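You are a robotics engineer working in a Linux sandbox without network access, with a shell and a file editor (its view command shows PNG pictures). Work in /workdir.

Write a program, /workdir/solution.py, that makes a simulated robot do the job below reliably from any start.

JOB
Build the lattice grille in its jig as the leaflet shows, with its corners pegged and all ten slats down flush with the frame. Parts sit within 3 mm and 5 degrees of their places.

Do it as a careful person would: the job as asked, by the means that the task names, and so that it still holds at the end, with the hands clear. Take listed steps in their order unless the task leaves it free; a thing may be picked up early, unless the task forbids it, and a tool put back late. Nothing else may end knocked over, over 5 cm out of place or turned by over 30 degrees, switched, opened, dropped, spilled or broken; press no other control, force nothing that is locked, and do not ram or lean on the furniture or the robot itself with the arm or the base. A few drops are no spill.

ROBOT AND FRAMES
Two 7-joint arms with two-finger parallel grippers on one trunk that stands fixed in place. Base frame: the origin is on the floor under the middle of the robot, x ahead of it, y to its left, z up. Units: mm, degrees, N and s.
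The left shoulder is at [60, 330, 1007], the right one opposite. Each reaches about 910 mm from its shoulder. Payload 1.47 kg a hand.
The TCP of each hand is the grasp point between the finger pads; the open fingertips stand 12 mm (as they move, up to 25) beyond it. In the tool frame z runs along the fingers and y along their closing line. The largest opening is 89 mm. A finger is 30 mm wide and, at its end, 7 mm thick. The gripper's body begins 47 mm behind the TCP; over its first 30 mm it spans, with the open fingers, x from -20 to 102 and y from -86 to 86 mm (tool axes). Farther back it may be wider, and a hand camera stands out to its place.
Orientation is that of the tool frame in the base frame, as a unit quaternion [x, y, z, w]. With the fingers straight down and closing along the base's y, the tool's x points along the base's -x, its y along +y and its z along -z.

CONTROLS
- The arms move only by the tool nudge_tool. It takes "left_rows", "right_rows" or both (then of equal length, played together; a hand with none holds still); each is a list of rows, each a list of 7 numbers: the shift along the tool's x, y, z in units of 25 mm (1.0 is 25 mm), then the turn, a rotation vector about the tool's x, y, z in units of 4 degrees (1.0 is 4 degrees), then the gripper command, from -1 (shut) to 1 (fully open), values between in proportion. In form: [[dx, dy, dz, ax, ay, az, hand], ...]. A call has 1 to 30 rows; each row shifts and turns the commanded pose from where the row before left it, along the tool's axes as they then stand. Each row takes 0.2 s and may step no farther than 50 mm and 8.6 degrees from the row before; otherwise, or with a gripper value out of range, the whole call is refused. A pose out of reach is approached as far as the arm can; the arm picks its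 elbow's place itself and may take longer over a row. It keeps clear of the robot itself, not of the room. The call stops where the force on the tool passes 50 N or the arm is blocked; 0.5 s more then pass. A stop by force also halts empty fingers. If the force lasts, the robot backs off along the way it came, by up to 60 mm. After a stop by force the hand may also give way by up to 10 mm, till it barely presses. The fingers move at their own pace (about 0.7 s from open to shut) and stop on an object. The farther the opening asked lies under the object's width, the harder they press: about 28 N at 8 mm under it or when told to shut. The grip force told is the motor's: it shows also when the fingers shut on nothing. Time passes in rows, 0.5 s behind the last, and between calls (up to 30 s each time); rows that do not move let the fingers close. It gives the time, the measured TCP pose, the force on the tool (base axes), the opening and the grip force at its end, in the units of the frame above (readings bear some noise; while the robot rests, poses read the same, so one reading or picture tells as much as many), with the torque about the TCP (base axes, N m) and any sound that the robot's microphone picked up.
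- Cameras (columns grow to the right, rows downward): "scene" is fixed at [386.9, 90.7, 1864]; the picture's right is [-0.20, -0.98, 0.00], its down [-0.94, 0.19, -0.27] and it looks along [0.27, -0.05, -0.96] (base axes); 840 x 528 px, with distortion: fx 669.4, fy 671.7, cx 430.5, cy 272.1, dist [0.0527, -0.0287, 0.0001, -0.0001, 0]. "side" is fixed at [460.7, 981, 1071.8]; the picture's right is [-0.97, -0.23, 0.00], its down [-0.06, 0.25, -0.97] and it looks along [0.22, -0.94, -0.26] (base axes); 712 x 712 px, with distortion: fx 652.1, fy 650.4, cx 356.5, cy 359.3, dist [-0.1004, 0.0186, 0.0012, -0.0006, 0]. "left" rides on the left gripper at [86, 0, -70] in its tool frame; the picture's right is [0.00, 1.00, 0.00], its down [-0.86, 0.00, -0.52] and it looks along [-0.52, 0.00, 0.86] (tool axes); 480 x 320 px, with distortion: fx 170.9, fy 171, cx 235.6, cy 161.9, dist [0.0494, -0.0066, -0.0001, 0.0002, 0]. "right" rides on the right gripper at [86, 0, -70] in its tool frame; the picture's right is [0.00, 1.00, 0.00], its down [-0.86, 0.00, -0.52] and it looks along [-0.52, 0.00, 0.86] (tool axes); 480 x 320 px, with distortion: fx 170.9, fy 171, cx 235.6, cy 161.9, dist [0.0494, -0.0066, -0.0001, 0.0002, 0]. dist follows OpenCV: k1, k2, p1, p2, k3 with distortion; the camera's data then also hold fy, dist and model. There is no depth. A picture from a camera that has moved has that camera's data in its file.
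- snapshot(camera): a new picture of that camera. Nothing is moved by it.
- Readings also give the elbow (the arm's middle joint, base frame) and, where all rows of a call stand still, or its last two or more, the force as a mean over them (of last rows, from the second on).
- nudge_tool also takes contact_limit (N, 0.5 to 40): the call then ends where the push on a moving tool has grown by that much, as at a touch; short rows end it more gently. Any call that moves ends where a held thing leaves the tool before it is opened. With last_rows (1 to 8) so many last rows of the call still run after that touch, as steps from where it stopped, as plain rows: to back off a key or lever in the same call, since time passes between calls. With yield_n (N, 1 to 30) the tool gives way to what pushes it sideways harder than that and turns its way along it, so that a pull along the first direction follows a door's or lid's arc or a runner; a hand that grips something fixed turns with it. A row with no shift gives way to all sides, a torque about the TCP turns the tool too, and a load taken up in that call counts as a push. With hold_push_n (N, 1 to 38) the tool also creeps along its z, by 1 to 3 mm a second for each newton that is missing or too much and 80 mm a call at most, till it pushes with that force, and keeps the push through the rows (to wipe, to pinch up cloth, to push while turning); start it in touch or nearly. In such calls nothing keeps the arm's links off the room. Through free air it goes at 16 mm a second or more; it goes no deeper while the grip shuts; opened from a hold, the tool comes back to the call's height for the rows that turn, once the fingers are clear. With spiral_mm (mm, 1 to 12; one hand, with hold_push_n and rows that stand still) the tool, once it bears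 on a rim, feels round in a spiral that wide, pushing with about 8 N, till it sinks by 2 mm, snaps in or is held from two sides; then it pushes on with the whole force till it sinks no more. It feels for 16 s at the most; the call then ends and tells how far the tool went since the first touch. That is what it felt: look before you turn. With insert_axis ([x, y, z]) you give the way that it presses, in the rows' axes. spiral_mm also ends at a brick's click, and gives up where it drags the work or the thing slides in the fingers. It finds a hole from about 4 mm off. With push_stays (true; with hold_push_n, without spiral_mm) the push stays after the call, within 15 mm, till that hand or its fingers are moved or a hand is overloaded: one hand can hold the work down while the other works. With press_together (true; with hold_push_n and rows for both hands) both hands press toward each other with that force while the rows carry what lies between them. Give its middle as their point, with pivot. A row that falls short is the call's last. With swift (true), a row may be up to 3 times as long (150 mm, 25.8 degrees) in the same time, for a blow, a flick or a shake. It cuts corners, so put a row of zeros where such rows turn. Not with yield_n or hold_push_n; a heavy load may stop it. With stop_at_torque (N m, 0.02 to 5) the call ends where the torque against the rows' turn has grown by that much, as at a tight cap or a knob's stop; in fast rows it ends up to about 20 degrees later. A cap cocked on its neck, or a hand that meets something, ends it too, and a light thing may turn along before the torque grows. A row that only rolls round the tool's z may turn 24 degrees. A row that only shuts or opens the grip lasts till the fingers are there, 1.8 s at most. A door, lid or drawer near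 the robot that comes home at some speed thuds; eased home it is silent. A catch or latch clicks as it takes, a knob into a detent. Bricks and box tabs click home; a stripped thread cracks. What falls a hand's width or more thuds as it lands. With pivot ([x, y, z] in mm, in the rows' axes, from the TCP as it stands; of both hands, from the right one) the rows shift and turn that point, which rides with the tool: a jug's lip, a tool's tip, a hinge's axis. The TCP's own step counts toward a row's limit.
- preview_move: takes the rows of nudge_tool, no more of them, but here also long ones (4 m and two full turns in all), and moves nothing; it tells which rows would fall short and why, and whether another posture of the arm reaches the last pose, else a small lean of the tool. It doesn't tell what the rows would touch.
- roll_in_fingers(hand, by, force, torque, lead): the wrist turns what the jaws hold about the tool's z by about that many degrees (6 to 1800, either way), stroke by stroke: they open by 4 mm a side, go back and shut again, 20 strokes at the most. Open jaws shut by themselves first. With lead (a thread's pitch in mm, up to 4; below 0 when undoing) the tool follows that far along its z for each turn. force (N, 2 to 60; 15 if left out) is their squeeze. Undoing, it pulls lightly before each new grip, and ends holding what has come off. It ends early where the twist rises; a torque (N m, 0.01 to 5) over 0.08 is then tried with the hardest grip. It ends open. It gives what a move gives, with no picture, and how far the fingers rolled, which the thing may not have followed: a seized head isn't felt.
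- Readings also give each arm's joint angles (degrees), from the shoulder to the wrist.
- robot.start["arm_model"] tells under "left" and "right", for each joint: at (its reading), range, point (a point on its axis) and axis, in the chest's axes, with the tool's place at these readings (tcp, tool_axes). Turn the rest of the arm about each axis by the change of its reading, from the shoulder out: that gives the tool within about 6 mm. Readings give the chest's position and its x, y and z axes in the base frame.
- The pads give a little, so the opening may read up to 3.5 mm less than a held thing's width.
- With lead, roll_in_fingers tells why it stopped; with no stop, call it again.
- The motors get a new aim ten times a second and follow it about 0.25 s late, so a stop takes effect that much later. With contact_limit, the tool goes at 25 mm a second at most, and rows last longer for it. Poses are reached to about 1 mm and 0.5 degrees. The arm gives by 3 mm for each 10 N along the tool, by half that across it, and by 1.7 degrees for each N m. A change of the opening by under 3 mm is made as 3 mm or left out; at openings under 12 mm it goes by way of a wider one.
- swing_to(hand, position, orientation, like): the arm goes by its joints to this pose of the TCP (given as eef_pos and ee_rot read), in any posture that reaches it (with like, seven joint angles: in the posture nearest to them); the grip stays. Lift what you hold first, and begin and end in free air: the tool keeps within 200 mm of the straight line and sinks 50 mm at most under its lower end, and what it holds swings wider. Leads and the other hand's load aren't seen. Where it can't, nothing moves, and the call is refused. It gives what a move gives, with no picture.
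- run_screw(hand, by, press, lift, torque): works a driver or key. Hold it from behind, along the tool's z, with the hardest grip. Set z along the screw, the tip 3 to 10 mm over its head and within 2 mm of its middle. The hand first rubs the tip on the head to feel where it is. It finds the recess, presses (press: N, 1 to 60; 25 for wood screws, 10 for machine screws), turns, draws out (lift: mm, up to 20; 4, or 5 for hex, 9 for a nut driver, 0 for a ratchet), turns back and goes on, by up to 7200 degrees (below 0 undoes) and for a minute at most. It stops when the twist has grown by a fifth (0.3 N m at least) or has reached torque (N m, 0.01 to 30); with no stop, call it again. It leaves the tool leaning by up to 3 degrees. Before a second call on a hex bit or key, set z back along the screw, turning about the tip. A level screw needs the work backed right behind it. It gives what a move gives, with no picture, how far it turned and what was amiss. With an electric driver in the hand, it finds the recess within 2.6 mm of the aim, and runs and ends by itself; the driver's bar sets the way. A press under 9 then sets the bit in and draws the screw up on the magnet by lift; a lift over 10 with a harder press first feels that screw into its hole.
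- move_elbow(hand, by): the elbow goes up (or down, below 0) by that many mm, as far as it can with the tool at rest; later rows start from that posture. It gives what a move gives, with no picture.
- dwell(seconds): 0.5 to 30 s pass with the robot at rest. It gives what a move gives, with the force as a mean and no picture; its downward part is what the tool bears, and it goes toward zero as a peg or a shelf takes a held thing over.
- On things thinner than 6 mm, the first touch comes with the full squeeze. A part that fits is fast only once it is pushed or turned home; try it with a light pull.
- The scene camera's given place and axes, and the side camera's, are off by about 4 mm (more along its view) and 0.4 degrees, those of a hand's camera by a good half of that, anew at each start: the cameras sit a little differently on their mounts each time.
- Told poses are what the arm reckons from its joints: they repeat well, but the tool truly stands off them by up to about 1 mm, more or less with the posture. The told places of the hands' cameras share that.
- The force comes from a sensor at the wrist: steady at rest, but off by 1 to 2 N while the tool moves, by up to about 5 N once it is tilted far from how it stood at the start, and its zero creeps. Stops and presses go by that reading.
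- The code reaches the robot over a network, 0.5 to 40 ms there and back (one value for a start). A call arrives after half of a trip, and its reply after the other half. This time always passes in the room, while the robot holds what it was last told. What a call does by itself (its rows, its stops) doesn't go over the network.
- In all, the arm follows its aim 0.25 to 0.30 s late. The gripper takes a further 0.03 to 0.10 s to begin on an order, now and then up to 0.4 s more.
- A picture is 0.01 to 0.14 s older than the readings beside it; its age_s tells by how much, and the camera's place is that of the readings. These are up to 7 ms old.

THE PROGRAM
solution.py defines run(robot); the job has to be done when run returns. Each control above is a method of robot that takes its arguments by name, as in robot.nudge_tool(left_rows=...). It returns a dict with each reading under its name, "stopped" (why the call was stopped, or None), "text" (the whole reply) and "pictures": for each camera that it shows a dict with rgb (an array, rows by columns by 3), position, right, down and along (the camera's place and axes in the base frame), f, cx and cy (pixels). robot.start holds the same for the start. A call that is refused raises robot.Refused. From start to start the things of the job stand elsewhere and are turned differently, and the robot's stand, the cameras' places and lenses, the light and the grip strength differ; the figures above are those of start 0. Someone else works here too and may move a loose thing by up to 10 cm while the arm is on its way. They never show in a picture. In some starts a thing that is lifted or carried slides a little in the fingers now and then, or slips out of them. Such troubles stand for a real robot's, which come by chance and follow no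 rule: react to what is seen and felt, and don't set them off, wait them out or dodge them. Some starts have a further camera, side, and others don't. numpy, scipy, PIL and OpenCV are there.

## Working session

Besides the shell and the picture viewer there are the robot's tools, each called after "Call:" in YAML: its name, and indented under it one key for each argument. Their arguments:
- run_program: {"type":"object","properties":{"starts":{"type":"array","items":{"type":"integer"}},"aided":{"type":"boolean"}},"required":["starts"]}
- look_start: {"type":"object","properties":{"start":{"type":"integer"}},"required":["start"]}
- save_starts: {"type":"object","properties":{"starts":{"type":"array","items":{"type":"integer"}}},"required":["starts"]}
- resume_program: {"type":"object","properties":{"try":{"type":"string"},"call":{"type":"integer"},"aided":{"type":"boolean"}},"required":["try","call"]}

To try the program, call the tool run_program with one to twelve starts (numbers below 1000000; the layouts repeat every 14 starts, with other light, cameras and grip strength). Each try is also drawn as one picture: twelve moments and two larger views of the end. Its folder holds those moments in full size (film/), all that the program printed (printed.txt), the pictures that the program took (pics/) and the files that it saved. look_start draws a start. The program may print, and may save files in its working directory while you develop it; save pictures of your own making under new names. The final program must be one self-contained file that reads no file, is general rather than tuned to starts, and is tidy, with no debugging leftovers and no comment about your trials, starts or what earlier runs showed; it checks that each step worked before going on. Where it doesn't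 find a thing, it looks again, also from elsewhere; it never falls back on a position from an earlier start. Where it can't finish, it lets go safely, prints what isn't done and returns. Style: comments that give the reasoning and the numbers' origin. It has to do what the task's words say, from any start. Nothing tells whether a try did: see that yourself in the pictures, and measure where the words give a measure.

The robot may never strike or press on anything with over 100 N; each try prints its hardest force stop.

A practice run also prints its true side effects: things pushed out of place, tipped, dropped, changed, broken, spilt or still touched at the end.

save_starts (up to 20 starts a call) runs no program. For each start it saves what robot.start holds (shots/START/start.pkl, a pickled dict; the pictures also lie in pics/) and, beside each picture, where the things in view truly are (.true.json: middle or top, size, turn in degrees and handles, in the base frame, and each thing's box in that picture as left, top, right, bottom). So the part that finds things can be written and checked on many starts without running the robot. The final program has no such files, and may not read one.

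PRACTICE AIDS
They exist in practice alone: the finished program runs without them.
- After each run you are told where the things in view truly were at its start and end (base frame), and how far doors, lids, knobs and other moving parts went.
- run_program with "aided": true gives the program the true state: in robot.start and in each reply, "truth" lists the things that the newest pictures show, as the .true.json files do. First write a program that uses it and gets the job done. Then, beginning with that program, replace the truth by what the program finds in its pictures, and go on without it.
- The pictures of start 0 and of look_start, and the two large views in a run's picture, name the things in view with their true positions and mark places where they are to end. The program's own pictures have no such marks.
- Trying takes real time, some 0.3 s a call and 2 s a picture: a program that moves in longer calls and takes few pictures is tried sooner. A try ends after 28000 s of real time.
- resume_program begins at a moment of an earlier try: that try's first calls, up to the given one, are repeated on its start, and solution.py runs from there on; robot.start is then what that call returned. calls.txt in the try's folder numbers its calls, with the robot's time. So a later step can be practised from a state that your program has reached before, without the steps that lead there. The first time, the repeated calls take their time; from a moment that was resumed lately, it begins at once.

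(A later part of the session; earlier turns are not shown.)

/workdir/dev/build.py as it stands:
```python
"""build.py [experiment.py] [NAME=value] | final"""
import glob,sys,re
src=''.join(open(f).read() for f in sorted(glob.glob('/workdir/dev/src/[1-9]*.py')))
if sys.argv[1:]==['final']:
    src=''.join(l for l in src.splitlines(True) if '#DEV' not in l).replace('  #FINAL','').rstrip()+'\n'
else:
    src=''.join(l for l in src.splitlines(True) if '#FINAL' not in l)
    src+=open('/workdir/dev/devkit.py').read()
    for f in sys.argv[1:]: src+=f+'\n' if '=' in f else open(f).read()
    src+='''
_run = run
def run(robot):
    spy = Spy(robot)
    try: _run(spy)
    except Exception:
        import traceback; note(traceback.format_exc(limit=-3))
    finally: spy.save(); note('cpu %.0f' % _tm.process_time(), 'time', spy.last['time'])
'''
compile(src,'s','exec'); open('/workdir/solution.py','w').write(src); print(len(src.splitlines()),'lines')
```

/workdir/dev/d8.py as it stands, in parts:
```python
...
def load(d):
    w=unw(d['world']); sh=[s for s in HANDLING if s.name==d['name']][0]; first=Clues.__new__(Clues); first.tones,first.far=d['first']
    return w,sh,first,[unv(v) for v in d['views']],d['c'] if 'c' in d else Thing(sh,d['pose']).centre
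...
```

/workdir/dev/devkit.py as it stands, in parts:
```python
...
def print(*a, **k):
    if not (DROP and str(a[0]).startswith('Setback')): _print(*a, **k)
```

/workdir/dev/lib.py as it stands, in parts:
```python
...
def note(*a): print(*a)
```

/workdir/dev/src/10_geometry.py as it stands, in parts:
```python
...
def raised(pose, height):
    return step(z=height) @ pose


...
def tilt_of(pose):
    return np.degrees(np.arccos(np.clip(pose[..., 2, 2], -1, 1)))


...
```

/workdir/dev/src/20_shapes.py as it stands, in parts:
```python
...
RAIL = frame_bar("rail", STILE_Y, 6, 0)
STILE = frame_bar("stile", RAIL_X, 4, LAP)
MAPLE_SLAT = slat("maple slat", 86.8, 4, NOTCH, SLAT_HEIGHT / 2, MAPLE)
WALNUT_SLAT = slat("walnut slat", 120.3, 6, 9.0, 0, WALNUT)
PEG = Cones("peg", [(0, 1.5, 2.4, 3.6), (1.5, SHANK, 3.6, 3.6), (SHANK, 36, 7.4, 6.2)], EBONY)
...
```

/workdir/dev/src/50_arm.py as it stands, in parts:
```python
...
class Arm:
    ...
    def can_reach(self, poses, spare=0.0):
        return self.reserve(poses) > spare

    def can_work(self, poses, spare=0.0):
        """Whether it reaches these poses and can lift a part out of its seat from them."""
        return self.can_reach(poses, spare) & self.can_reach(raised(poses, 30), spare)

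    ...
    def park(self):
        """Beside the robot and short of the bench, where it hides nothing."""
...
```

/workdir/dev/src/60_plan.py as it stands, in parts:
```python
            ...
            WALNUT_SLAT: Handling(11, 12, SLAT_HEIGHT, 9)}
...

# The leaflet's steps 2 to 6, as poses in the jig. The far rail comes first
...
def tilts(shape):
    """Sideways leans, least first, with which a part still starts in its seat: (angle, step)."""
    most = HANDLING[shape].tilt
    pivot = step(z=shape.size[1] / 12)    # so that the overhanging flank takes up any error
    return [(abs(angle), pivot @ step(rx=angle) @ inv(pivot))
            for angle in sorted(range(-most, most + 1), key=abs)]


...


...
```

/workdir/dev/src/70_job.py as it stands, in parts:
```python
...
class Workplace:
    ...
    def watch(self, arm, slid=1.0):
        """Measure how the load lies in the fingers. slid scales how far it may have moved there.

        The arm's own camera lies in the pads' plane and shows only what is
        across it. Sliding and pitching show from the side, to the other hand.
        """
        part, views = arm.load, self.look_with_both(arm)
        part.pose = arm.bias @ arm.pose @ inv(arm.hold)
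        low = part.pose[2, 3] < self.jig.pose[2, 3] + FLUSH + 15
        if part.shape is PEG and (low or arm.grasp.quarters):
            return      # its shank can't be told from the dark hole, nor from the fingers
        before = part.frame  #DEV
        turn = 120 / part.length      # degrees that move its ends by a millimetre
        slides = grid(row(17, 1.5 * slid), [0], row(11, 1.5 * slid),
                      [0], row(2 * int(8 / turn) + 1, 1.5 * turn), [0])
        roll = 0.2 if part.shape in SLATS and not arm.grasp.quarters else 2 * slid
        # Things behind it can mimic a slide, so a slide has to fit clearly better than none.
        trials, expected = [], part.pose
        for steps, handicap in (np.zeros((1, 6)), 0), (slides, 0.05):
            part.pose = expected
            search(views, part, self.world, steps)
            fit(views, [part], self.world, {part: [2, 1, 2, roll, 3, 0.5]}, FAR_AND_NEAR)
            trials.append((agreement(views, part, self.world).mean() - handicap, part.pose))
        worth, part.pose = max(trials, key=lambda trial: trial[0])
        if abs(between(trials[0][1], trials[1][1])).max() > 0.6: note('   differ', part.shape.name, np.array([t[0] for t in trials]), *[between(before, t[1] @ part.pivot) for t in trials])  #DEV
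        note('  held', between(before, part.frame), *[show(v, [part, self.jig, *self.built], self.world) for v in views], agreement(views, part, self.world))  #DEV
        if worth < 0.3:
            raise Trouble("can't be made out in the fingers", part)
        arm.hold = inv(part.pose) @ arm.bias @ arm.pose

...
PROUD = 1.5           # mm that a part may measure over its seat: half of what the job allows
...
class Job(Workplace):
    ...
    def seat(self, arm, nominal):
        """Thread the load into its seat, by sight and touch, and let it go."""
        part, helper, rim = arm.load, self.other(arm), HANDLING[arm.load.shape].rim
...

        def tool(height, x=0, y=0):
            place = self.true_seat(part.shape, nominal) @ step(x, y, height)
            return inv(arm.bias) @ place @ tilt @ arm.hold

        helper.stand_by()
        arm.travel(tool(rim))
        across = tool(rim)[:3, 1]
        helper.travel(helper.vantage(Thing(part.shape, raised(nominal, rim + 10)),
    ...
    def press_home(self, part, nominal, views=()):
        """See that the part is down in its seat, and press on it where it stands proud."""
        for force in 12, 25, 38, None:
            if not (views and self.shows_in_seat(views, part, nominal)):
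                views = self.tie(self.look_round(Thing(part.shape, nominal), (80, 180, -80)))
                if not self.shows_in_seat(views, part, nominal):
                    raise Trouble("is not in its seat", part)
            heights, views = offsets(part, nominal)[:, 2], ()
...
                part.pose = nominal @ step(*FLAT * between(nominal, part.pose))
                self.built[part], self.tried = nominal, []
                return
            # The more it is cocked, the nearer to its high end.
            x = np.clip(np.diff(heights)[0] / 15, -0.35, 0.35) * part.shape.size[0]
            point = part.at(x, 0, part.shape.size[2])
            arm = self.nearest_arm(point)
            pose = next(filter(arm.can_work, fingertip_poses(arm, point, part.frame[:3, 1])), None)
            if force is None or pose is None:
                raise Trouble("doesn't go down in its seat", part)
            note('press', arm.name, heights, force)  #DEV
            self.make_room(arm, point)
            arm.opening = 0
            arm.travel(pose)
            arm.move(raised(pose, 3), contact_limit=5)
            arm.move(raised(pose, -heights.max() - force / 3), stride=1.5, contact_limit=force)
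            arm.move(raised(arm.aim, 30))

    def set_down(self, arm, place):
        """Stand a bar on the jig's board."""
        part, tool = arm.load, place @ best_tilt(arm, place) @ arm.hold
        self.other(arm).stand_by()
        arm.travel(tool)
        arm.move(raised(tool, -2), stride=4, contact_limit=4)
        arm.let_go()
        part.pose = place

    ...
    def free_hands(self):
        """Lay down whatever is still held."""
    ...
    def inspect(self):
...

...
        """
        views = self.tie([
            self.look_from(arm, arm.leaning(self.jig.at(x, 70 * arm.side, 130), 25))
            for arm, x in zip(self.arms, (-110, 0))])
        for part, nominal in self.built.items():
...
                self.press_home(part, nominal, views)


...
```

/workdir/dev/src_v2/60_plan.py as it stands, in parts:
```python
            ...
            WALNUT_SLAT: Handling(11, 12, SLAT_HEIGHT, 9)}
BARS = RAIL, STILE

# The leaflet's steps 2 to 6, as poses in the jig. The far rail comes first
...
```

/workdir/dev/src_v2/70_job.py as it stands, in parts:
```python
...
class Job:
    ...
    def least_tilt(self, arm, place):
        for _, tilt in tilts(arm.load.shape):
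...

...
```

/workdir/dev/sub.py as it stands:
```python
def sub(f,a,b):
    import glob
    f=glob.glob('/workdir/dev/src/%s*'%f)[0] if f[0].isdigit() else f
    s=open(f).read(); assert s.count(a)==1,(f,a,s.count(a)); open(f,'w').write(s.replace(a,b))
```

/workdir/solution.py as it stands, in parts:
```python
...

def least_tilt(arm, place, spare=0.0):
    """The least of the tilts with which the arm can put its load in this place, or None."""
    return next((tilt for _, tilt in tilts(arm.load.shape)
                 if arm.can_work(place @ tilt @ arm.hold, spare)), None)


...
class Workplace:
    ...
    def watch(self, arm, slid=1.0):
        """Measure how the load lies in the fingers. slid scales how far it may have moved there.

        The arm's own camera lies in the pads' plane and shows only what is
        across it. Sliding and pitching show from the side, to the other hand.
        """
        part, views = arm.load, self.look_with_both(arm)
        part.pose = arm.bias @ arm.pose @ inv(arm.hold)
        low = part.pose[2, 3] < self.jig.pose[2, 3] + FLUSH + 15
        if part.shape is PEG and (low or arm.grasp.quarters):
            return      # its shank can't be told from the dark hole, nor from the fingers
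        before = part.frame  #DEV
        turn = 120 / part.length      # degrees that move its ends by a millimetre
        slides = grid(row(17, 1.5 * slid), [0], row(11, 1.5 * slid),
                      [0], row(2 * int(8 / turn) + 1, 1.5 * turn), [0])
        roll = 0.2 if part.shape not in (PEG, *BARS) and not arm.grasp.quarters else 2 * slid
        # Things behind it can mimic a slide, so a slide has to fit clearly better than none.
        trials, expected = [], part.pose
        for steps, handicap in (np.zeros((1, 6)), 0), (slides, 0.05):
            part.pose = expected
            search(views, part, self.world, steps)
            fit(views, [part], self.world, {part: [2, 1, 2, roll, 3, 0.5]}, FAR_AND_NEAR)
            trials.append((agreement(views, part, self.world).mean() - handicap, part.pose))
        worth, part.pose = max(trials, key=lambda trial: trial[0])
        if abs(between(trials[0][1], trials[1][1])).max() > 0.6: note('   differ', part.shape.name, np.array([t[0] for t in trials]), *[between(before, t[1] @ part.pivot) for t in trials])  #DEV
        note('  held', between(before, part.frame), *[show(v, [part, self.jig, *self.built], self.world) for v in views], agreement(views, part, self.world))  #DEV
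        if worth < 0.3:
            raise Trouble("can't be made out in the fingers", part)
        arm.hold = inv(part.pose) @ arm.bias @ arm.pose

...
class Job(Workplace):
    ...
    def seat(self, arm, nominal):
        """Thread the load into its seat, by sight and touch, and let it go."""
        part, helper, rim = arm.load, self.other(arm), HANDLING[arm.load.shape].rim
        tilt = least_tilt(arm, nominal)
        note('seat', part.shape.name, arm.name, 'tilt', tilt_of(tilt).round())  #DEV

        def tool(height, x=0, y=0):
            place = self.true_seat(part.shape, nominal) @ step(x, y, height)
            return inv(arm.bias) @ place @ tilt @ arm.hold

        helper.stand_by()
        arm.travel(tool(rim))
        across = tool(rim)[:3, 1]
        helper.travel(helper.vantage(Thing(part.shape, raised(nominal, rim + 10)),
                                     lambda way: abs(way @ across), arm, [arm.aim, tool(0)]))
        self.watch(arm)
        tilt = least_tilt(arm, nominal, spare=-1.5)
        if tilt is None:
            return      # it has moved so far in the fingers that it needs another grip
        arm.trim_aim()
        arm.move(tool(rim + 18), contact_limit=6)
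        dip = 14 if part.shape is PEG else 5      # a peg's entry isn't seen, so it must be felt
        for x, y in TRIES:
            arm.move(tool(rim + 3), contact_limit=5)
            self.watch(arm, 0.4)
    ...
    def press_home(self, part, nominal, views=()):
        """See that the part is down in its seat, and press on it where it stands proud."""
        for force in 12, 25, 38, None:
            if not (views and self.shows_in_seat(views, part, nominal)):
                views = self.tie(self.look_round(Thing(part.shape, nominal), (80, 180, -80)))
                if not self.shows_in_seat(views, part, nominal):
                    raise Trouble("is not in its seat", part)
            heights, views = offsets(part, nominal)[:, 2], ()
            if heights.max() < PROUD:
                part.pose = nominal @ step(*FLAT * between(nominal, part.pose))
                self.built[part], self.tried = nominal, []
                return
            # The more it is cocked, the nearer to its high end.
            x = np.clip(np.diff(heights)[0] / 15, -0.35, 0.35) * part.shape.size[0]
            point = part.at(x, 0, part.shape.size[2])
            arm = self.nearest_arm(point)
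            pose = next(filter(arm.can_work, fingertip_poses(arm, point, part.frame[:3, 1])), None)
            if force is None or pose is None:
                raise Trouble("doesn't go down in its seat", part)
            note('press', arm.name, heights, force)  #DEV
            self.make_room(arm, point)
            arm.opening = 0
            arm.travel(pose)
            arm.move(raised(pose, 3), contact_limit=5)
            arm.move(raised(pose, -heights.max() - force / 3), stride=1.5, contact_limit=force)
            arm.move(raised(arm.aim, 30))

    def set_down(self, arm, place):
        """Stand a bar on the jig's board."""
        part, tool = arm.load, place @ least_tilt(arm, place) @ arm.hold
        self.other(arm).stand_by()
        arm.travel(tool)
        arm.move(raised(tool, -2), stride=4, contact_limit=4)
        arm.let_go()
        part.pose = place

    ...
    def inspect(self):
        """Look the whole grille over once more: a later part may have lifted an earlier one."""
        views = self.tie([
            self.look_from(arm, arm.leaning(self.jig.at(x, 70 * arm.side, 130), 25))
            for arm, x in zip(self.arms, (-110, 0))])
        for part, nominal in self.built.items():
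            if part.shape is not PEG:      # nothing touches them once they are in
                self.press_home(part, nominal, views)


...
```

View /workdir/start0/pics/000_scene.png

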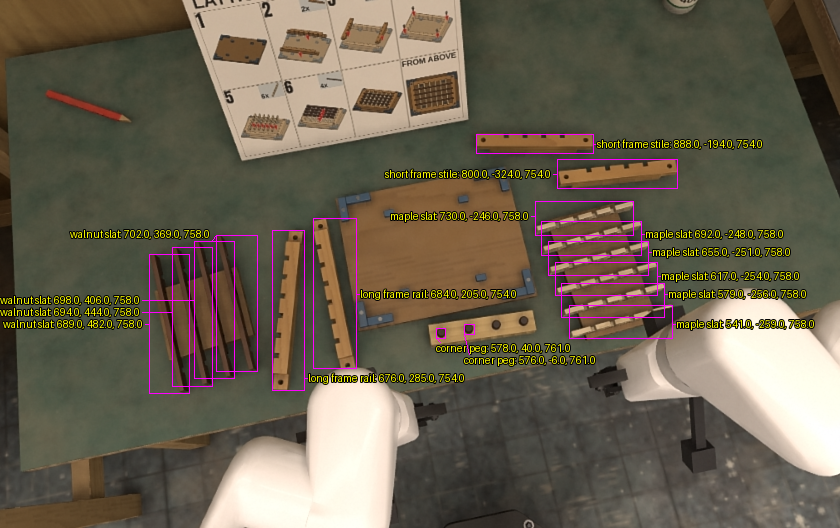

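```bash
cd /workdir/dev; grep -n "least_tilt" src/*.py *.py | cut -c1-140; cat sub.py; cat > /tmp/e.py <<'E'
import sys; sys.path.insert(0,'/workdir/dev')
from sub import sub
sub('60','''def least_tilt(arm, place, spare=0.0):
    """The least of the tilts with which the arm can put its load in this place, or None."""
    return next((tilt for _, tilt in tilts(arm.load.shape)
                 if arm.can_work(place @ tilt @ arm.hold, spare)), None)
''','''def best_tilt(arm, place):
    """The tilt with which the arm best puts its load in this place, or None if it can't."""
    angles, steps = map(np.array, zip(*tilts(arm.load.shape)))
    tools = place @ steps @ arm.hold
    reserve = np.minimum(arm.reserve(tools), arm.reserve(raised(tools, 30)))
    # An almost straight arm follows badly, so a little reach to spare is worth some tilt.
    costs = angles + np.interp(reserve, (-1.5, 0, 2.5), (12, 3, 0), left=np.inf)
    return steps[costs.argmin()] if costs.min() < np.inf else None
''')
sub('70','''        tilt = least_tilt(arm, nominal)
        note('seat', part.shape.name, arm.name, 'tilt', tilt_of(tilt).round())  #DEV
''','''        tilt = best_tilt(arm, nominal)
        note('seat', part.shape.name, arm.name, 'tilt', tilt_of(tilt).round(), arm.reserve(nominal @ tilt @ arm.hold).round(1))  #DEV
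''')
sub('70','least_tilt(arm, nominal, spare=-1.5)','best_tilt(arm, nominal)')
sub('70','place @ least_tilt(arm, place)','place @ best_tilt(arm, place)')
sub('70','''            if heights.max() < PROUD:
''','''            # What the hardest press hasn't moved is down, if the job's 3 mm allow that.
            if heights.max() < (PROUD if force else 2.5):
''')
sub('70','''        """Look the whole grille over once more: a later part may have lifted an earlier one."""
''','''        """Look at all slats once more, as a later one may have lifted an earlier one.

        They rest in the frame's notches, so if they are down, the frame is too.
        """
''')
sub('70','''            if part.shape is not PEG:      # nothing touches them once they are in
                self.press_home(part, nominal, views)
''','''            if part.shape in SLATS:
                self.press_home(part, nominal, views)
''')
sub('60','''BARS = RAIL, STILE
''','''BARS, SLATS = (RAIL, STILE), (MAPLE_SLAT, WALNUT_SLAT)
''')
sub('70','0.2 if part.shape not in (PEG, *BARS) and not','0.2 if part.shape in SLATS and not')
E
python /tmp/e.py; grep -n "spare" src/*.py | cut -c1-150; tail -22 src/70_job.py
```

```text
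src/60_plan.py:109:def least_tilt(arm, place, spare=0.0):
src/70_job.py:375:        tilt = least_tilt(arm, nominal)
src/70_job.py:388:        tilt = least_tilt(arm, nominal, spare=-1.5)
src/70_job.py:443:        part, tool = arm.load, place @ least_tilt(arm, place) @ arm.hold
def sub(f,a,b):
    import glob
    f=glob.glob('/workdir/dev/src/%s*'%f)[0] if f[0].isdigit() else f
    s=open(f).read(); assert s.count(a)==1,(f,a,s.count(a)); open(f,'w').write(s.replace(a,b))
src/50_arm.py:66:    def can_reach(self, poses, spare=0.0):
src/50_arm.py:67:        return self.reserve(poses) > spare
src/50_arm.py:69:    def can_work(self, poses, spare=0.0):
src/50_arm.py:71:        return self.can_reach(poses, spare) & self.can_reach(raised(poses, 30), spare)
src/60_plan.py:114:    # An almost straight arm follows badly, so a little reach to spare is worth some tilt.
src/60_plan.py:173:    # The fingers need a millimetre to spare on each side; in a tight spot they open less.

def run(robot):
    job = Job(robot)
    try:
        if not restore(job):  #DEV
            job.calibrate()  #DEV
            job.survey()  #DEV
        job.calibrate()  #FINAL
        job.survey()  #FINAL
        job.build()
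        if UPTO < 99: return  #DEV
        job.inspect()
        print("The grille is built: frame pegged, all ten slats flush.")
    except (Trouble, robot.Refused) as trouble:
        note('GAVE UP', trouble)  #DEV
        missing = collections.Counter(shape.name for shape, _ in job.vacancies())
        print(f"Not finished: {trouble}.")
        for name, count in missing.items():
            print(f"Not built in: {count} x {name}.")
        job.free_hands()
    for arm in job.arms:
        arm.park()
```

```bash
cd /workdir/dev; cat > /tmp/e.py <<'E'
import sys; sys.path.insert(0,'/workdir/dev')
from sub import sub
sub('50','''    def can_reach(self, poses, spare=0.0):
        return self.reserve(poses) > spare

    def can_work(self, poses, spare=0.0):
''','''    def can_reach(self, poses):
        return self.reserve(poses) > 0

    def can_work(self, poses):
''')
sub('50','self.can_reach(poses, spare) & self.can_reach(raised(poses, 30), spare)','self.can_reach(poses) & self.can_reach(raised(poses, 30))')
sub('70','''    except (Trouble, robot.Refused) as trouble:
        note('GAVE UP', trouble)  #DEV
''','''    except Exception as trouble:      # whatever it is, the hands have to end empty and clear
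        import traceback; note('GAVE UP', trouble, '' if isinstance(trouble, Trouble) else traceback.format_exc(limit=-3))  #DEV
''')
sub('70','''        job.free_hands()
    for arm in job.arms:
        arm.park()''','''    try:
        job.free_hands()
        for arm in job.arms:
            arm.park()
    except (Trouble, robot.Refused) as trouble:
        print(f"The arms are not parked: {trouble}.")''')
E
python /tmp/e.py; python build.py; timeout 500 python t9.py 2>&1 | tail -16 | cut -c1-220
```

```text
2058 lines
 0 x734 [r l s0 t1 p5 r-0 d18 41]> [r l s2 t-1 p30 r0 d18 35] [r l s0 t1 p10 r0 d18 0] [s r s0 t-1 p35 r-6 d18 6] PUSH[-15.   3.] l39-39(1s) [s r s1 t-1 p20 r-18 d18 20]> [s l s0 t1 p30 r0 d18 2] [w l s-1 t1 p20 r0 d12 1
 1 x735 [r l s0 t1 p5 r-0 d18 42]> [r l s1 t-1 p30 r0 d18 35] [r l s0 t1 p10 r0 d18 0] [s r s1 t-1 p30 r-9 d18 9] PUSH[-35.  -1.] l32-32(1s) [s r s0 t1 p10 r15 d18 8] [w l s-1 t1 p20 r0 d12 19] 7s
 2 x734 [r l s0 t1 p5 r-0 d18 41]> [r l s2 t-1 p30 r0 d18 35] [r l s0 t1 p10 r0 d18 0] [s r s1 t-1 p25 r-12 d18 10] [s r s-2 t1 p40 r18 d18 26]> [s r s0 t1 p10 r0 d18 0] [w l s-1 t1 p15 r-0 d12 20] 6s
 3 x734 [r l s0 t1 p5 r-0 d18 41]> [r l s2 t-1 p25 r-0 d18 34] [r l s0 t1 p10 r0 d18 0] [s r s0 t-1 p35 r-18 d18 12] PUSH[-35.  -1.] l32-32(1s) [s r s0 t1 p5 r15 d18 8] [w l s-2 t1 p15 r-0 d12 19] 7s
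 4 x735 [r l s0 t1 p5 r-0 d18 41]> [r l s2 t-1 p30 r0 d18 35] [r l s0 t1 p10 r0 d18 0] [s r s0 t-1 p40 r-12 d18 9] PUSH[-50.   4.] l48-38(1s) [s r s1 t-1 p10 r-18 d18 19]> [s l s0 t1 p30 r0 d18 2] [w l s-1 t1 p20 r0 d12 
 5 x734 [r l s0 t1 p5 r-0 d18 41]> [r l s2 t-1 p25 r-0 d18 34] [r l s0 t1 p10 r0 d18 0] [s r s0 t1 p20 r3 d18 8]> [s l s0 t-1 p10 r0 d18 0] PUSH[-49. -10.] l46-37(1s) PUSH[-15.  -3.] l32-32(1s) [s r s0 t1 p10 r18 d18 9] 
 6 x734 [r l s0 t1 p5 r-0 d18 41]> [r l s2 t-1 p30 r0 d18 35] [r l s0 t1 p10 r0 d18 0] [s r s0 t-1 p35 r-15 d18 10] PUSH[-35.   2.] l35-35(1s) [s r s0 t1 p5 r18 d18 10] [w l s-1 t1 p20 r0 d12 17] 6s
 7 x733 [r l s0 t1 p5 r-0 d18 41]> [r l s2 t-1 p25 r-0 d18 34] [r l s0 t1 p10 r0 d18 0] [s r s0 t-1 p35 r-6 d18 6] [s r s0 t1 p10 r18 d18 9] [w l s-1 t1 p20 r0 d12 17] 5s
 8 x732 [r l s0 t1 p5 r-0 d18 40]> [r l s1 t-1 p35 r0 d18 34] [r l s0 t1 p10 r0 d18 0] [s r s0 t-1 p35 r-12 d18 8] PUSH[-15.   1.] l28-28(1s) [s r s0 t1 p10 r18 d18 9] [w l s-1 t1 p20 r0 d12 17] 6s
 9 x735 [r l s0 t1 p5 r-0 d18 41]> [r l s2 t-1 p30 r0 d18 35] [r l s0 t1 p10 r0 d18 0] [s r s0 t1 p10 r9 d18 10]> [s l s0 t-1 p10 r0 d18 0] PUSH[-50.  -1.] l39-35(1s) [s r s0 t1 p10 r18 d18 9] [w l s-1 t1 p15 r-0 d12 20]
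10 x734 [r l s0 t1 p5 r-0 d18 41]> [r l s2 t-1 p25 r-0 d18 34] [r l s0 t1 p10 r0 d18 0] [s r s0 t-1 p35 r-6 d18 6] [s r s0 t1 p10 r18 d18 9] [w l s-1 t1 p15 r-0 d12 18] 6s
11 x736 [r l s0 t1 p5 r-0 d18 42]> [r l s1 t-1 p35 r0 d18 36] [r l s0 t1 p10 r0 d18 0] [s r s0 t-1 p40 r-9 d18 8] PUSH[-15.   2.] l28-28(1s) [s r s0 t1 p5 r18 d18 10] [w l s-1 t1 p20 r0 d12 19] 7s
12 x734 [r l s0 t1 p5 r-0 d18 41]> [r l s2 t-1 p30 r0 d18 35] [r l s0 t1 p10 r0 d18 0] [s r s0 t-1 p35 r-6 d18 6] PUSH[-23.  -9.] l39-37(1s) [s r s-1 t1 p15 r18 d18 12] [w l s-1 t1 p20 r0 d12 17] 7s
13 x734 [r l s0 t1 p5 r-0 d18 41]> [r l s2 t-1 p30 r0 d18 35] [r l s0 t1 p10 r0 d18 0] [s r s0 t1 p10 r6 d18 9]> [s l s0 t-1 p10 r0 d18 0] [s r s-2 t1 p15 r18 d18 18] [w l s-1 t1 p20 r0 d12 17] 5s
```

Call:
run_program:
  starts: [50,51,52,53,54,55,56,57,58,59]

```text
start 50: the program ran to its end; ended at 1247 s after 764 calls; force stops 0; side effects: none; picture: runs/029_start50/film.png
truly, at the start (base frame, mm): long frame rail middle [702.0, 221.0, 754.0], turned 4.0 degrees; short frame stile middle [798.0, -304.0, 754.0], turned -86.0 degrees; long frame rail middle [705.0, 276.0, 754.0], turned -1.0 degrees; short frame stile middle [861.0, -291.0, 754.0], turned -92.0 degrees; maple slat middle [549.0, -257.0, 758.0], turned -103.0 degrees; maple slat middle [586.0, -265.0, 758.0], turned -103.0 degrees; maple slat middle [623.0, -274.0, 758.0], turned -103.0 degrees; maple slat middle [660.0, -283.0, 758.0], turned -103.0 degrees; maple slat middle [697.0, -292.0, 758.0], turned -103.0 degrees; maple slat middle [734.0, -301.0, 758.0], turned -103.0 degrees; walnut slat middle [688.0, 457.0, 758.0], turned 18.0 degrees; walnut slat middle [700.0, 421.0, 758.0], turned 18.0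 degrees; walnut slat middle [712.0, 385.0, 758.0], turned 18.0 degrees; walnut slat middle [724.0, 349.0, 758.0], turned 18.0 degrees; corner peg middle [564.0, 31.0, 761.0], turned -93.0 degrees; corner peg middle [561.0, -15.0, 761.0], turned -93.0 degrees
truly, at the end (base frame, mm): long frame rail middle [643.0, 20.0, 763.0], turned -90.0 degrees; short frame stile middle [735.0, 145.0, 763.0], turned 180.0 degrees; long frame rail middle [827.0, 20.0, 763.0], turned 90.0 degrees; short frame stile middle [735.0, -106.0, 763.0], turned 0.0 degrees; maple slat middle [735.0, -64.0, 765.0], turned 180.0 degrees; maple slat middle [735.0, -30.0, 765.0], turned 0.0 degrees; maple slat middle [735.0, 3.0, 765.0], turned 0.0 degrees; maple slat middle [735.0, 36.0, 765.0], turned 180.0 degrees; maple slat middle [735.0, 70.0, 765.0], turned 180.0 degrees; maple slat middle [735.0, 103.0, 765.0], turned 180.0 degrees; walnut slat middle [785.0, 20.0, 765.0], turned -90.0 degrees; walnut slat middle [752.0, 20.0, 765.0], turned -90.0 degrees; walnut slat middle [718.0, 19.0, 765.0], turned -90.0 degrees; walnut slat middle [685.0, 20.0, 765.0], turned 90.0 degrees; corner peg middle [643.0, 145.0, 771.0], turned 179.0 degrees; corner peg middle [644.0, -105.0, 771.0], turned 169.0 degrees
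Setback: the walnut slat has slipped out of the fingers.
The grille is built: frame pegged, all ten slats flush.

start 51: the program ran to its end; ended at 1505 s after 927 calls; force stops 0; side effects: none; picture: runs/029_start51/film.png
truly, at the start (base frame, mm): long frame rail middle [682.0, 224.0, 754.0], turned 4.0 degrees; short frame stile middle [811.0, -299.0, 754.0], turned -86.0 degrees; long frame rail middle [719.0, 283.0, 754.0], turned 1.0 degrees; short frame stile middle [900.0, -301.0, 754.0], turned -89.0 degrees; maple slat middle [559.0, -311.0, 758.0], turned -88.0 degrees; maple slat middle [597.0, -310.0, 758.0], turned -88.0 degrees; maple slat middle [635.0, -308.0, 758.0], turned -88.0 degrees; maple slat middle [673.0, -307.0, 758.0], turned -88.0 degrees; maple slat middle [711.0, -305.0, 758.0], turned -88.0 degrees; maple slat middle [749.0, -304.0, 758.0], turned -88.0 degrees; walnut slat middle [669.0, 449.0, 758.0], turned 5.0 degrees; walnut slat middle [672.0, 411.0, 758.0], turned 5.0 degrees; walnut slat middle [675.0, 374.0, 758.0], turned 5.0 degrees; walnut slat middle [679.0, 336.0, 758.0], turned 5.0 degrees; corner peg middle [551.0, 47.0, 761.0], turned -85.0 degrees; corner peg middle [554.0, 1.0, 761.0], turned -85.0 degrees
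truly, at the end (base frame, mm): long frame rail middle [643.0, 19.0, 763.0], turned -90.0 degrees; short frame stile middle [734.0, 145.0, 763.0], turned 180.0 degrees; long frame rail middle [826.0, 20.0, 763.0], turned 90.0 degrees; short frame stile middle [734.0, -106.0, 763.0], turned 0.0 degrees; maple slat middle [734.0, -64.0, 765.0], turned 0.0 degrees; maple slat middle [734.0, -30.0, 765.0], turned 0.0 degrees; maple slat middle [734.0, 3.0, 765.0], turned 0.0 degrees; maple slat middle [734.0, 36.0, 765.0], turned -180.0 degrees; maple slat middle [734.0, 70.0, 765.0], turned -180.0 degrees; maple slat middle [734.0, 103.0, 765.0], turned -180.0 degrees; walnut slat middle [784.0, 20.0, 765.0], turned -90.0 degrees; walnut slat middle [751.0, 20.0, 765.0], turned -90.0 degrees; walnut slat middle [717.0, 20.0, 765.0], turned -90.0 degrees; walnut slat middle [684.0, 20.0, 765.0], turned -90.0 degrees; corner peg middle [643.0, 145.0, 771.0], turned 180.0 degrees; corner peg middle [643.0, -106.0, 771.0], turned 179.0 degrees
Setback: the maple slat has slipped out of the fingers.
Setback: the maple slat has something in the fingers' way.
Setback: the maple slat has slipped out of the fingers.
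The grille is built: frame pegged, all ten slats flush.

start 52: the program ran to its end; ended at 1088 s after 691 calls; force stops 0; side effects: none; picture: runs/029_start52/film.png
truly, at the start (base frame, mm): long frame rail middle [726.0, 207.0, 754.0], turned 0.0 degrees; short frame stile middle [797.0, -272.0, 754.0], turned -91.0 degrees; long frame rail middle [747.0, 262.0, 754.0], turned 0.0 degrees; short frame stile middle [855.0, -257.0, 754.0], turned -81.0 degrees; maple slat middle [550.0, -286.0, 758.0], turned -82.0 degrees; maple slat middle [588.0, -281.0, 758.0], turned -82.0 degrees; maple slat middle [626.0, -276.0, 758.0], turned -82.0 degrees; maple slat middle [663.0, -271.0, 758.0], turned -82.0 degrees; maple slat middle [701.0, -265.0, 758.0], turned -82.0 degrees; maple slat middle [739.0, -260.0, 758.0], turned -82.0 degrees; walnut slat middle [699.0, 466.0, 758.0], turned -9.0 degrees; walnut slat middle [693.0, 429.0, 758.0], turned -9.0 degrees; walnut slat middle [687.0, 391.0, 758.0], turned -9.0 degrees; walnut slat middle [681.0, 354.0, 758.0], turned -9.0 degrees; corner peg middle [566.0, 21.0, 761.0], turned -87.0 degrees; corner peg middle [568.0, -25.0, 761.0], turned -87.0 degrees
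truly, at the end (base frame, mm): long frame rail middle [643.0, 20.0, 763.0], turned -90.0 degrees; short frame stile middle [734.0, 145.0, 763.0], turned 180.0 degrees; long frame rail middle [827.0, 19.0, 763.0], turned 90.0 degrees; short frame stile middle [734.0, -106.0, 763.0], turned 0.0 degrees; maple slat middle [734.0, -64.0, 765.0], turned 180.0 degrees; maple slat middle [734.0, -31.0, 765.0], turned 0.0 degrees; maple slat middle [734.0, 3.0, 765.0], turned 180.0 degrees; maple slat middle [734.0, 36.0, 765.0], turned 180.0 degrees; maple slat middle [734.0, 70.0, 765.0], turned 0.0 degrees; maple slat middle [734.0, 103.0, 765.0], turned 0.0 degrees; walnut slat middle [684.0, 20.0, 765.0], turned -90.0 degrees; walnut slat middle [717.0, 19.0, 765.0], turned -90.0 degrees; walnut slat middle [751.0, 20.0, 765.0], turned -90.0 degrees; walnut slat middle [784.0, 19.0, 765.0], turned -90.0 degrees; corner peg middle [643.0, 145.0, 771.0], turned 180.0 degrees; corner peg middle [643.0, -105.0, 771.0], turned -180.0 degrees
Setback: the rail is not where it was.
Setback: the maple slat has slipped out of the fingers.
The grille is built: frame pegged, all ten slats flush.

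start 53: the program ran to its end; ended at 1403 s after 804 calls; force stops 0; side effects: none; picture: runs/029_start53/film.png
truly, at the start (base frame, mm): long frame rail middle [717.0, 221.0, 754.0], turned -6.0 degrees; short frame stile middle [806.0, -259.0, 754.0], turned -90.0 degrees; long frame rail middle [737.0, 285.0, 754.0], turned 0.0 degrees; short frame stile middle [867.0, -298.0, 754.0], turned -96.0 degrees; maple slat middle [563.0, -252.0, 758.0], turned -94.0 degrees; maple slat middle [601.0, -255.0, 758.0], turned -94.0 degrees; maple slat middle [639.0, -257.0, 758.0], turned -94.0 degrees; maple slat middle [677.0, -260.0, 758.0], turned -94.0 degrees; maple slat middle [715.0, -263.0, 758.0], turned -94.0 degrees; maple slat middle [753.0, -265.0, 758.0], turned -94.0 degrees; walnut slat middle [723.0, 453.0, 758.0], turned -9.0 degrees; walnut slat middle [718.0, 416.0, 758.0], turned -9.0 degrees; walnut slat middle [712.0, 378.0, 758.0], turned -9.0 degrees; walnut slat middle [706.0, 341.0, 758.0], turned -9.0 degrees; corner peg middle [551.0, 150.0, 761.0], turned -90.0 degrees; corner peg middle [551.0, 104.0, 761.0], turned -90.0 degrees
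truly, at the end (base frame, mm): long frame rail middle [643.0, 20.0, 763.0], turned -90.0 degrees; short frame stile middle [735.0, 145.0, 763.0], turned -180.0 degrees; long frame rail middle [827.0, 20.0, 763.0], turned 90.0 degrees; short frame stile middle [736.0, -106.0, 763.0], turned 0.0 degrees; maple slat middle [736.0, -64.0, 765.0], turned 180.0 degrees; maple slat middle [736.0, -30.0, 765.0], turned 0.0 degrees; maple slat middle [735.0, 3.0, 765.0], turned 180.0 degrees; maple slat middle [735.0, 37.0, 765.0], turned 180.0 degrees; maple slat middle [735.0, 70.0, 765.0], turned 180.0 degrees; maple slat middle [735.0, 103.0, 765.0], turned 180.0 degrees; walnut slat middle [685.0, 20.0, 765.0], turned -90.0 degrees; walnut slat middle [719.0, 20.0, 765.0], turned -90.0 degrees; walnut slat middle [752.0, 20.0, 765.0], turned -90.0 degrees; walnut slat middle [785.0, 20.0, 765.0], turned -90.0 degrees; corner peg middle [643.0, 145.0, 771.0], turned 177.0 degrees; corner peg middle [644.0, -105.0, 771.0], turned 169.0 degrees
Setback: the peg has slipped out of the fingers.
Setback: the peg is not between the fingers as it should be.
Setback: the peg has to be laid down and taken anew.
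The grille is built: frame pegged, all ten slats flush.

start 54: the program ran to its end; ended at 1150 s after 778 calls; force stops 0; side effects: none; picture: runs/029_start54/film.png
truly, at the start (base frame, mm): long frame rail middle [660.0, 229.0, 754.0], turned 2.0 degrees; short frame stile middle [796.0, -278.0, 754.0], turned -90.0 degrees; long frame rail middle [708.0, 291.0, 754.0], turned 2.0 degrees; short frame stile middle [899.0, -290.0, 754.0], turned -70.0 degrees; maple slat middle [558.0, -268.0, 758.0], turned -86.0 degrees; maple slat middle [596.0, -266.0, 758.0], turned -86.0 degrees; maple slat middle [634.0, -263.0, 758.0], turned -86.0 degrees; maple slat middle [672.0, -261.0, 758.0], turned -86.0 degrees; maple slat middle [710.0, -259.0, 758.0], turned -86.0 degrees; maple slat middle [748.0, -256.0, 758.0], turned -86.0 degrees; walnut slat middle [743.0, 481.0, 758.0], turned -18.0 degrees; walnut slat middle [731.0, 445.0, 758.0], turned -18.0 degrees; walnut slat middle [720.0, 409.0, 758.0], turned -18.0 degrees; walnut slat middle [708.0, 373.0, 758.0], turned -18.0 degrees; corner peg middle [563.0, 0.0, 761.0], turned -91.0 degrees; corner peg middle [562.0, -46.0, 761.0], turned -91.0 degrees
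truly, at the end (base frame, mm): long frame rail middle [643.0, 20.0, 763.0], turned -90.0 degrees; short frame stile middle [734.0, 145.0, 763.0], turned -180.0 degrees; long frame rail middle [827.0, 19.0, 763.0], turned 90.0 degrees; short frame stile middle [735.0, -106.0, 763.0], turned 0.0 degrees; maple slat middle [735.0, -64.0, 765.0], turned 180.0 degrees; maple slat middle [735.0, -30.0, 765.0], turned 0.0 degrees; maple slat middle [735.0, 3.0, 765.0], turned 180.0 degrees; maple slat middle [735.0, 36.0, 765.0], turned 180.0 degrees; maple slat middle [734.0, 70.0, 765.0], turned 180.0 degrees; maple slat middle [734.0, 103.0, 765.0], turned 180.0 degrees; walnut slat middle [684.0, 20.0, 765.0], turned -90.0 degrees; walnut slat middle [718.0, 20.0, 765.0], turned -90.0 degrees; walnut slat middle [751.0, 20.0, 765.0], turned -90.0 degrees; walnut slat middle [785.0, 19.0, 765.0], turned -90.0 degrees; corner peg middle [643.0, 145.0, 771.0], turned -179.0 degrees; corner peg middle [644.0, -105.0, 771.0], turned 179.0 degrees
The grille is built: frame pegged, all ten slats flush.

start 55: the program ran to its end; ended at 1036 s after 661 calls; force stops 0; side effects: none; picture: runs/029_start55/film.png
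truly, at the start (base frame, mm): long frame rail middle [691.0, 217.0, 754.0], turned -2.0 degrees; short frame stile middle [800.0, -310.0, 754.0], turned -84.0 degrees; long frame rail middle [707.0, 281.0, 754.0], turned 3.0 degrees; short frame stile middle [894.0, -320.0, 754.0], turned -65.0 degrees; maple slat middle [547.0, -316.0, 758.0], turned -86.0 degrees; maple slat middle [585.0, -313.0, 758.0], turned -86.0 degrees; maple slat middle [623.0, -310.0, 758.0], turned -86.0 degrees; maple slat middle [661.0, -308.0, 758.0], turned -86.0 degrees; maple slat middle [699.0, -305.0, 758.0], turned -86.0 degrees; maple slat middle [737.0, -303.0, 758.0], turned -86.0 degrees; walnut slat middle [718.0, 460.0, 758.0], turned -11.0 degrees; walnut slat middle [711.0, 423.0, 758.0], turned -11.0 degrees; walnut slat middle [703.0, 386.0, 758.0], turned -11.0 degrees; walnut slat middle [696.0, 349.0, 758.0], turned -11.0 degrees; corner peg middle [572.0, 90.0, 761.0], turned -102.0 degrees; corner peg middle [563.0, 45.0, 761.0], turned -102.0 degrees
truly, at the end (base frame, mm): long frame rail middle [643.0, 20.0, 763.0], turned -90.0 degrees; short frame stile middle [735.0, 145.0, 763.0], turned -180.0 degrees; long frame rail middle [827.0, 19.0, 763.0], turned 90.0 degrees; short frame stile middle [735.0, -105.0, 763.0], turned 0.0 degrees; maple slat middle [735.0, -64.0, 765.0], turned 180.0 degrees; maple slat middle [735.0, -30.0, 765.0], turned 180.0 degrees; maple slat middle [735.0, 3.0, 765.0], turned 0.0 degrees; maple slat middle [735.0, 37.0, 765.0], turned 180.0 degrees; maple slat middle [735.0, 70.0, 765.0], turned 180.0 degrees; maple slat middle [735.0, 103.0, 765.0], turned 0.0 degrees; walnut slat middle [685.0, 20.0, 765.0], turned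 -90.0 degrees; walnut slat middle [718.0, 20.0, 765.0], turned -90.0 degrees; walnut slat middle [752.0, 20.0, 765.0], turned -90.0 degrees; walnut slat middle [785.0, 20.0, 765.0], turned -90.0 degrees; corner peg middle [643.0, 145.0, 771.0], turned 180.0 degrees; corner peg middle [643.0, -105.0, 771.0], turned -180.0 degrees
The grille is built: frame pegged, all ten slats flush.

start 56: the program ran to its end; ended at 1054 s after 674 calls; force stops 0; side effects: none; picture: runs/029_start56/film.png
truly, at the start (base frame, mm): long frame rail middle [684.0, 205.0, 754.0], turned 2.0 degrees; short frame stile middle [800.0, -324.0, 754.0], turned -95.0 degrees; long frame rail middle [676.0, 285.0, 754.0], turned -14.0 degrees; short frame stile middle [888.0, -194.0, 754.0], turned -102.0 degrees; maple slat middle [541.0, -259.0, 758.0], turned -86.0 degrees; maple slat middle [579.0, -256.0, 758.0], turned -86.0 degrees; maple slat middle [617.0, -254.0, 758.0], turned -86.0 degrees; maple slat middle [655.0, -251.0, 758.0], turned -86.0 degrees; maple slat middle [692.0, -248.0, 758.0], turned -86.0 degrees; maple slat middle [730.0, -246.0, 758.0], turned -86.0 degrees; walnut slat middle [689.0, 482.0, 758.0], turned 6.0 degrees; walnut slat middle [694.0, 444.0, 758.0], turned 6.0 degrees; walnut slat middle [698.0, 406.0, 758.0], turned 6.0 degrees; walnut slat middle [702.0, 369.0, 758.0], turned 6.0 degrees; corner peg middle [578.0, 40.0, 761.0], turned -93.0 degrees; corner peg middle [576.0, -6.0, 761.0], turned -93.0 degrees
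truly, at the end (base frame, mm): long frame rail middle [827.0, 19.0, 763.0], turned 90.0 degrees; short frame stile middle [735.0, 145.0, 763.0], turned 180.0 degrees; long frame rail middle [644.0, 20.0, 763.0], turned -90.0 degrees; short frame stile middle [735.0, -105.0, 763.0], turned 0.0 degrees; maple slat middle [735.0, -64.0, 765.0], turned 180.0 degrees; maple slat middle [735.0, -30.0, 765.0], turned 180.0 degrees; maple slat middle [735.0, 3.0, 765.0], turned 0.0 degrees; maple slat middle [735.0, 36.0, 765.0], turned 180.0 degrees; maple slat middle [735.0, 70.0, 765.0], turned 180.0 degrees; maple slat middle [735.0, 103.0, 765.0], turned 0.0 degrees; walnut slat middle [785.0, 19.0, 765.0], turned -90.0 degrees; walnut slat middle [752.0, 20.0, 765.0], turned -90.0 degrees; walnut slat middle [718.0, 20.0, 765.0], turned -90.0 degrees; walnut slat middle [685.0, 20.0, 765.0], turned 90.0 degrees; corner peg middle [643.0, 145.0, 771.0], turned 179.0 degrees; corner peg middle [644.0, -105.0, 771.0], turned 180.0 degrees
The grille is built: frame pegged, all ten slats flush.

start 57: the program ran to its end; ended at 1111 s after 693 calls; force stops 1, the hardest at 56 N; side effects: none; picture: runs/029_start57/film.png
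truly, at the start (base frame, mm): long frame rail middle [721.0, 210.0, 754.0], turned 3.0 degrees; short frame stile middle [807.0, -330.0, 754.0], turned -93.0 degrees; long frame rail middle [705.0, 273.0, 754.0], turned 2.0 degrees; short frame stile middle [876.0, -303.0, 754.0], turned -89.0 degrees; maple slat middle [540.0, -243.0, 758.0], turned -93.0 degrees; maple slat middle [578.0, -245.0, 758.0], turned -93.0 degrees; maple slat middle [616.0, -247.0, 758.0], turned -93.0 degrees; maple slat middle [654.0, -250.0, 758.0], turned -93.0 degrees; maple slat middle [691.0, -252.0, 758.0], turned -93.0 degrees; maple slat middle [729.0, -254.0, 758.0], turned -93.0 degrees; walnut slat middle [751.0, 467.0, 758.0], turned 7.0 degrees; walnut slat middle [755.0, 429.0, 758.0], turned 7.0 degrees; walnut slat middle [760.0, 391.0, 758.0], turned 7.0 degrees; walnut slat middle [764.0, 353.0, 758.0], turned 7.0 degrees; corner peg middle [538.0, 32.0, 761.0], turned -81.0 degrees; corner peg middle [545.0, -13.0, 761.0], turned -81.0 degrees
truly, at the end (base frame, mm): long frame rail middle [827.0, 19.0, 763.0], turned 90.0 degrees; short frame stile middle [734.0, 145.0, 763.0], turned 180.0 degrees; long frame rail middle [643.0, 20.0, 763.0], turned -90.0 degrees; short frame stile middle [735.0, -105.0, 763.0], turned 0.0 degrees; maple slat middle [734.0, -64.0, 765.0], turned 180.0 degrees; maple slat middle [734.0, -31.0, 765.0], turned 0.0 degrees; maple slat middle [734.0, 3.0, 765.0], turned 180.0 degrees; maple slat middle [734.0, 36.0, 765.0], turned 180.0 degrees; maple slat middle [734.0, 70.0, 765.0], turned 180.0 degrees; maple slat middle [734.0, 103.0, 765.0], turned 180.0 degrees; walnut slat middle [785.0, 20.0, 765.0], turned -90.0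 degrees; walnut slat middle [751.0, 19.0, 765.0], turned -90.0 degrees; walnut slat middle [717.0, 20.0, 765.0], turned -90.0 degrees; walnut slat middle [684.0, 20.0, 765.0], turned -90.0 degrees; corner peg middle [643.0, 145.0, 771.0], turned 180.0 degrees; corner peg middle [643.0, -105.0, 771.0], turned -164.0 degrees
The grille is built: frame pegged, all ten slats flush.

start 58: the program ran to its end; ended at 1191 s after 737 calls; force stops 0; side effects: none; picture: runs/029_start58/film.png
truly, at the start (base frame, mm): long frame rail middle [693.0, 226.0, 754.0], turned 1.0 degrees; short frame stile middle [819.0, -279.0, 754.0], turned -89.0 degrees; long frame rail middle [762.0, 274.0, 754.0], turned 2.0 degrees; short frame stile middle [926.0, -300.0, 754.0], turned -56.0 degrees; maple slat middle [560.0, -236.0, 758.0], turned -107.0 degrees; maple slat middle [596.0, -247.0, 758.0], turned -107.0 degrees; maple slat middle [632.0, -258.0, 758.0], turned -107.0 degrees; maple slat middle [669.0, -269.0, 758.0], turned -107.0 degrees; maple slat middle [705.0, -280.0, 758.0], turned -107.0 degrees; maple slat middle [741.0, -291.0, 758.0], turned -107.0 degrees; walnut slat middle [693.0, 462.0, 758.0], turned 1.0 degrees; walnut slat middle [694.0, 424.0, 758.0], turned 1.0 degrees; walnut slat middle [695.0, 386.0, 758.0], turned 1.0 degrees; walnut slat middle [696.0, 348.0, 758.0], turned 1.0 degrees; corner peg middle [552.0, 26.0, 761.0], turned -90.0 degrees; corner peg middle [552.0, -20.0, 761.0], turned -90.0 degrees
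truly, at the end (base frame, mm): long frame rail middle [643.0, 20.0, 763.0], turned -90.0 degrees; short frame stile middle [735.0, 145.0, 763.0], turned 180.0 degrees; long frame rail middle [827.0, 20.0, 763.0], turned 90.0 degrees; short frame stile middle [734.0, -105.0, 763.0], turned 0.0 degrees; maple slat middle [734.0, -63.0, 765.0], turned 180.0 degrees; maple slat middle [734.0, -30.0, 765.0], turned 180.0 degrees; maple slat middle [735.0, 3.0, 765.0], turned 0.0 degrees; maple slat middle [735.0, 37.0, 765.0], turned 180.0 degrees; maple slat middle [735.0, 70.0, 765.0], turned 0.0 degrees; maple slat middle [735.0, 103.0, 765.0], turned 180.0 degrees; walnut slat middle [784.0, 20.0, 765.0], turned -90.0 degrees; walnut slat middle [751.0, 20.0, 765.0], turned -90.0 degrees; walnut slat middle [718.0, 20.0, 765.0], turned -90.0 degrees; walnut slat middle [684.0, 20.0, 765.0], turned 90.0 degrees; corner peg middle [643.0, 145.0, 771.0], turned 180.0 degrees; corner peg middle [643.0, -105.0, 771.0], turned 140.0 degrees
Setback: the stile has slipped out of the fingers.
Setback: the stile is not where it was.
The grille is built: frame pegged, all ten slats flush.

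start 59: the program ran to its end; ended at 1271 s after 772 calls; force stops 0; side effects: none; picture: runs/029_start59/film.png
truly, at the start (base frame, mm): long frame rail middle [714.0, 220.0, 754.0], turned 5.0 degrees; short frame stile middle [825.0, -312.0, 754.0], turned -89.0 degrees; long frame rail middle [716.0, 297.0, 754.0], turned 1.0 degrees; short frame stile middle [877.0, -274.0, 754.0], turned -89.0 degrees; maple slat middle [567.0, -238.0, 758.0], turned -92.0 degrees; maple slat middle [605.0, -240.0, 758.0], turned -92.0 degrees; maple slat middle [643.0, -241.0, 758.0], turned -92.0 degrees; maple slat middle [681.0, -243.0, 758.0], turned -92.0 degrees; maple slat middle [719.0, -244.0, 758.0], turned -92.0 degrees; maple slat middle [757.0, -246.0, 758.0], turned -92.0 degrees; walnut slat middle [693.0, 484.0, 758.0], turned -19.0 degrees; walnut slat middle [681.0, 448.0, 758.0], turned -19.0 degrees; walnut slat middle [669.0, 412.0, 758.0], turned -19.0 degrees; walnut slat middle [656.0, 376.0, 758.0], turned -19.0 degrees; corner peg middle [570.0, 111.0, 761.0], turned -101.0 degrees; corner peg middle [561.0, 66.0, 761.0], turned -101.0 degrees
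truly, at the end (base frame, mm): long frame rail middle [827.0, 19.0, 763.0], turned 90.0 degrees; short frame stile middle [735.0, 145.0, 763.0], turned 180.0 degrees; long frame rail middle [644.0, 20.0, 763.0], turned -90.0 degrees; short frame stile middle [736.0, -106.0, 763.0], turned 0.0 degrees; maple slat middle [736.0, -64.0, 765.0], turned 180.0 degrees; maple slat middle [736.0, -31.0, 765.0], turned 0.0 degrees; maple slat middle [735.0, 3.0, 765.0], turned 0.0 degrees; maple slat middle [735.0, 36.0, 765.0], turned 0.0 degrees; maple slat middle [735.0, 69.0, 765.0], turned 0.0 degrees; maple slat middle [735.0, 103.0, 765.0], turned 180.0 degrees; walnut slat middle [685.0, 20.0, 765.0], turned -90.0 degrees; walnut slat middle [718.0, 20.0, 765.0], turned -90.0 degrees; walnut slat middle [752.0, 19.0, 765.0], turned -90.0 degrees; walnut slat middle [785.0, 19.0, 765.0], turned -90.0 degrees; corner peg middle [643.0, 145.0, 771.0], turned 179.0 degrees; corner peg middle [644.0, -105.0, 771.0], turned 179.0 degrees
Setback: the rail is not where it was.
Setback: the rail has slipped out of the fingers.
Setback: the maple slat has slipped out of the fingers.
The grille is built: frame pegged, all ten slats flush.
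```

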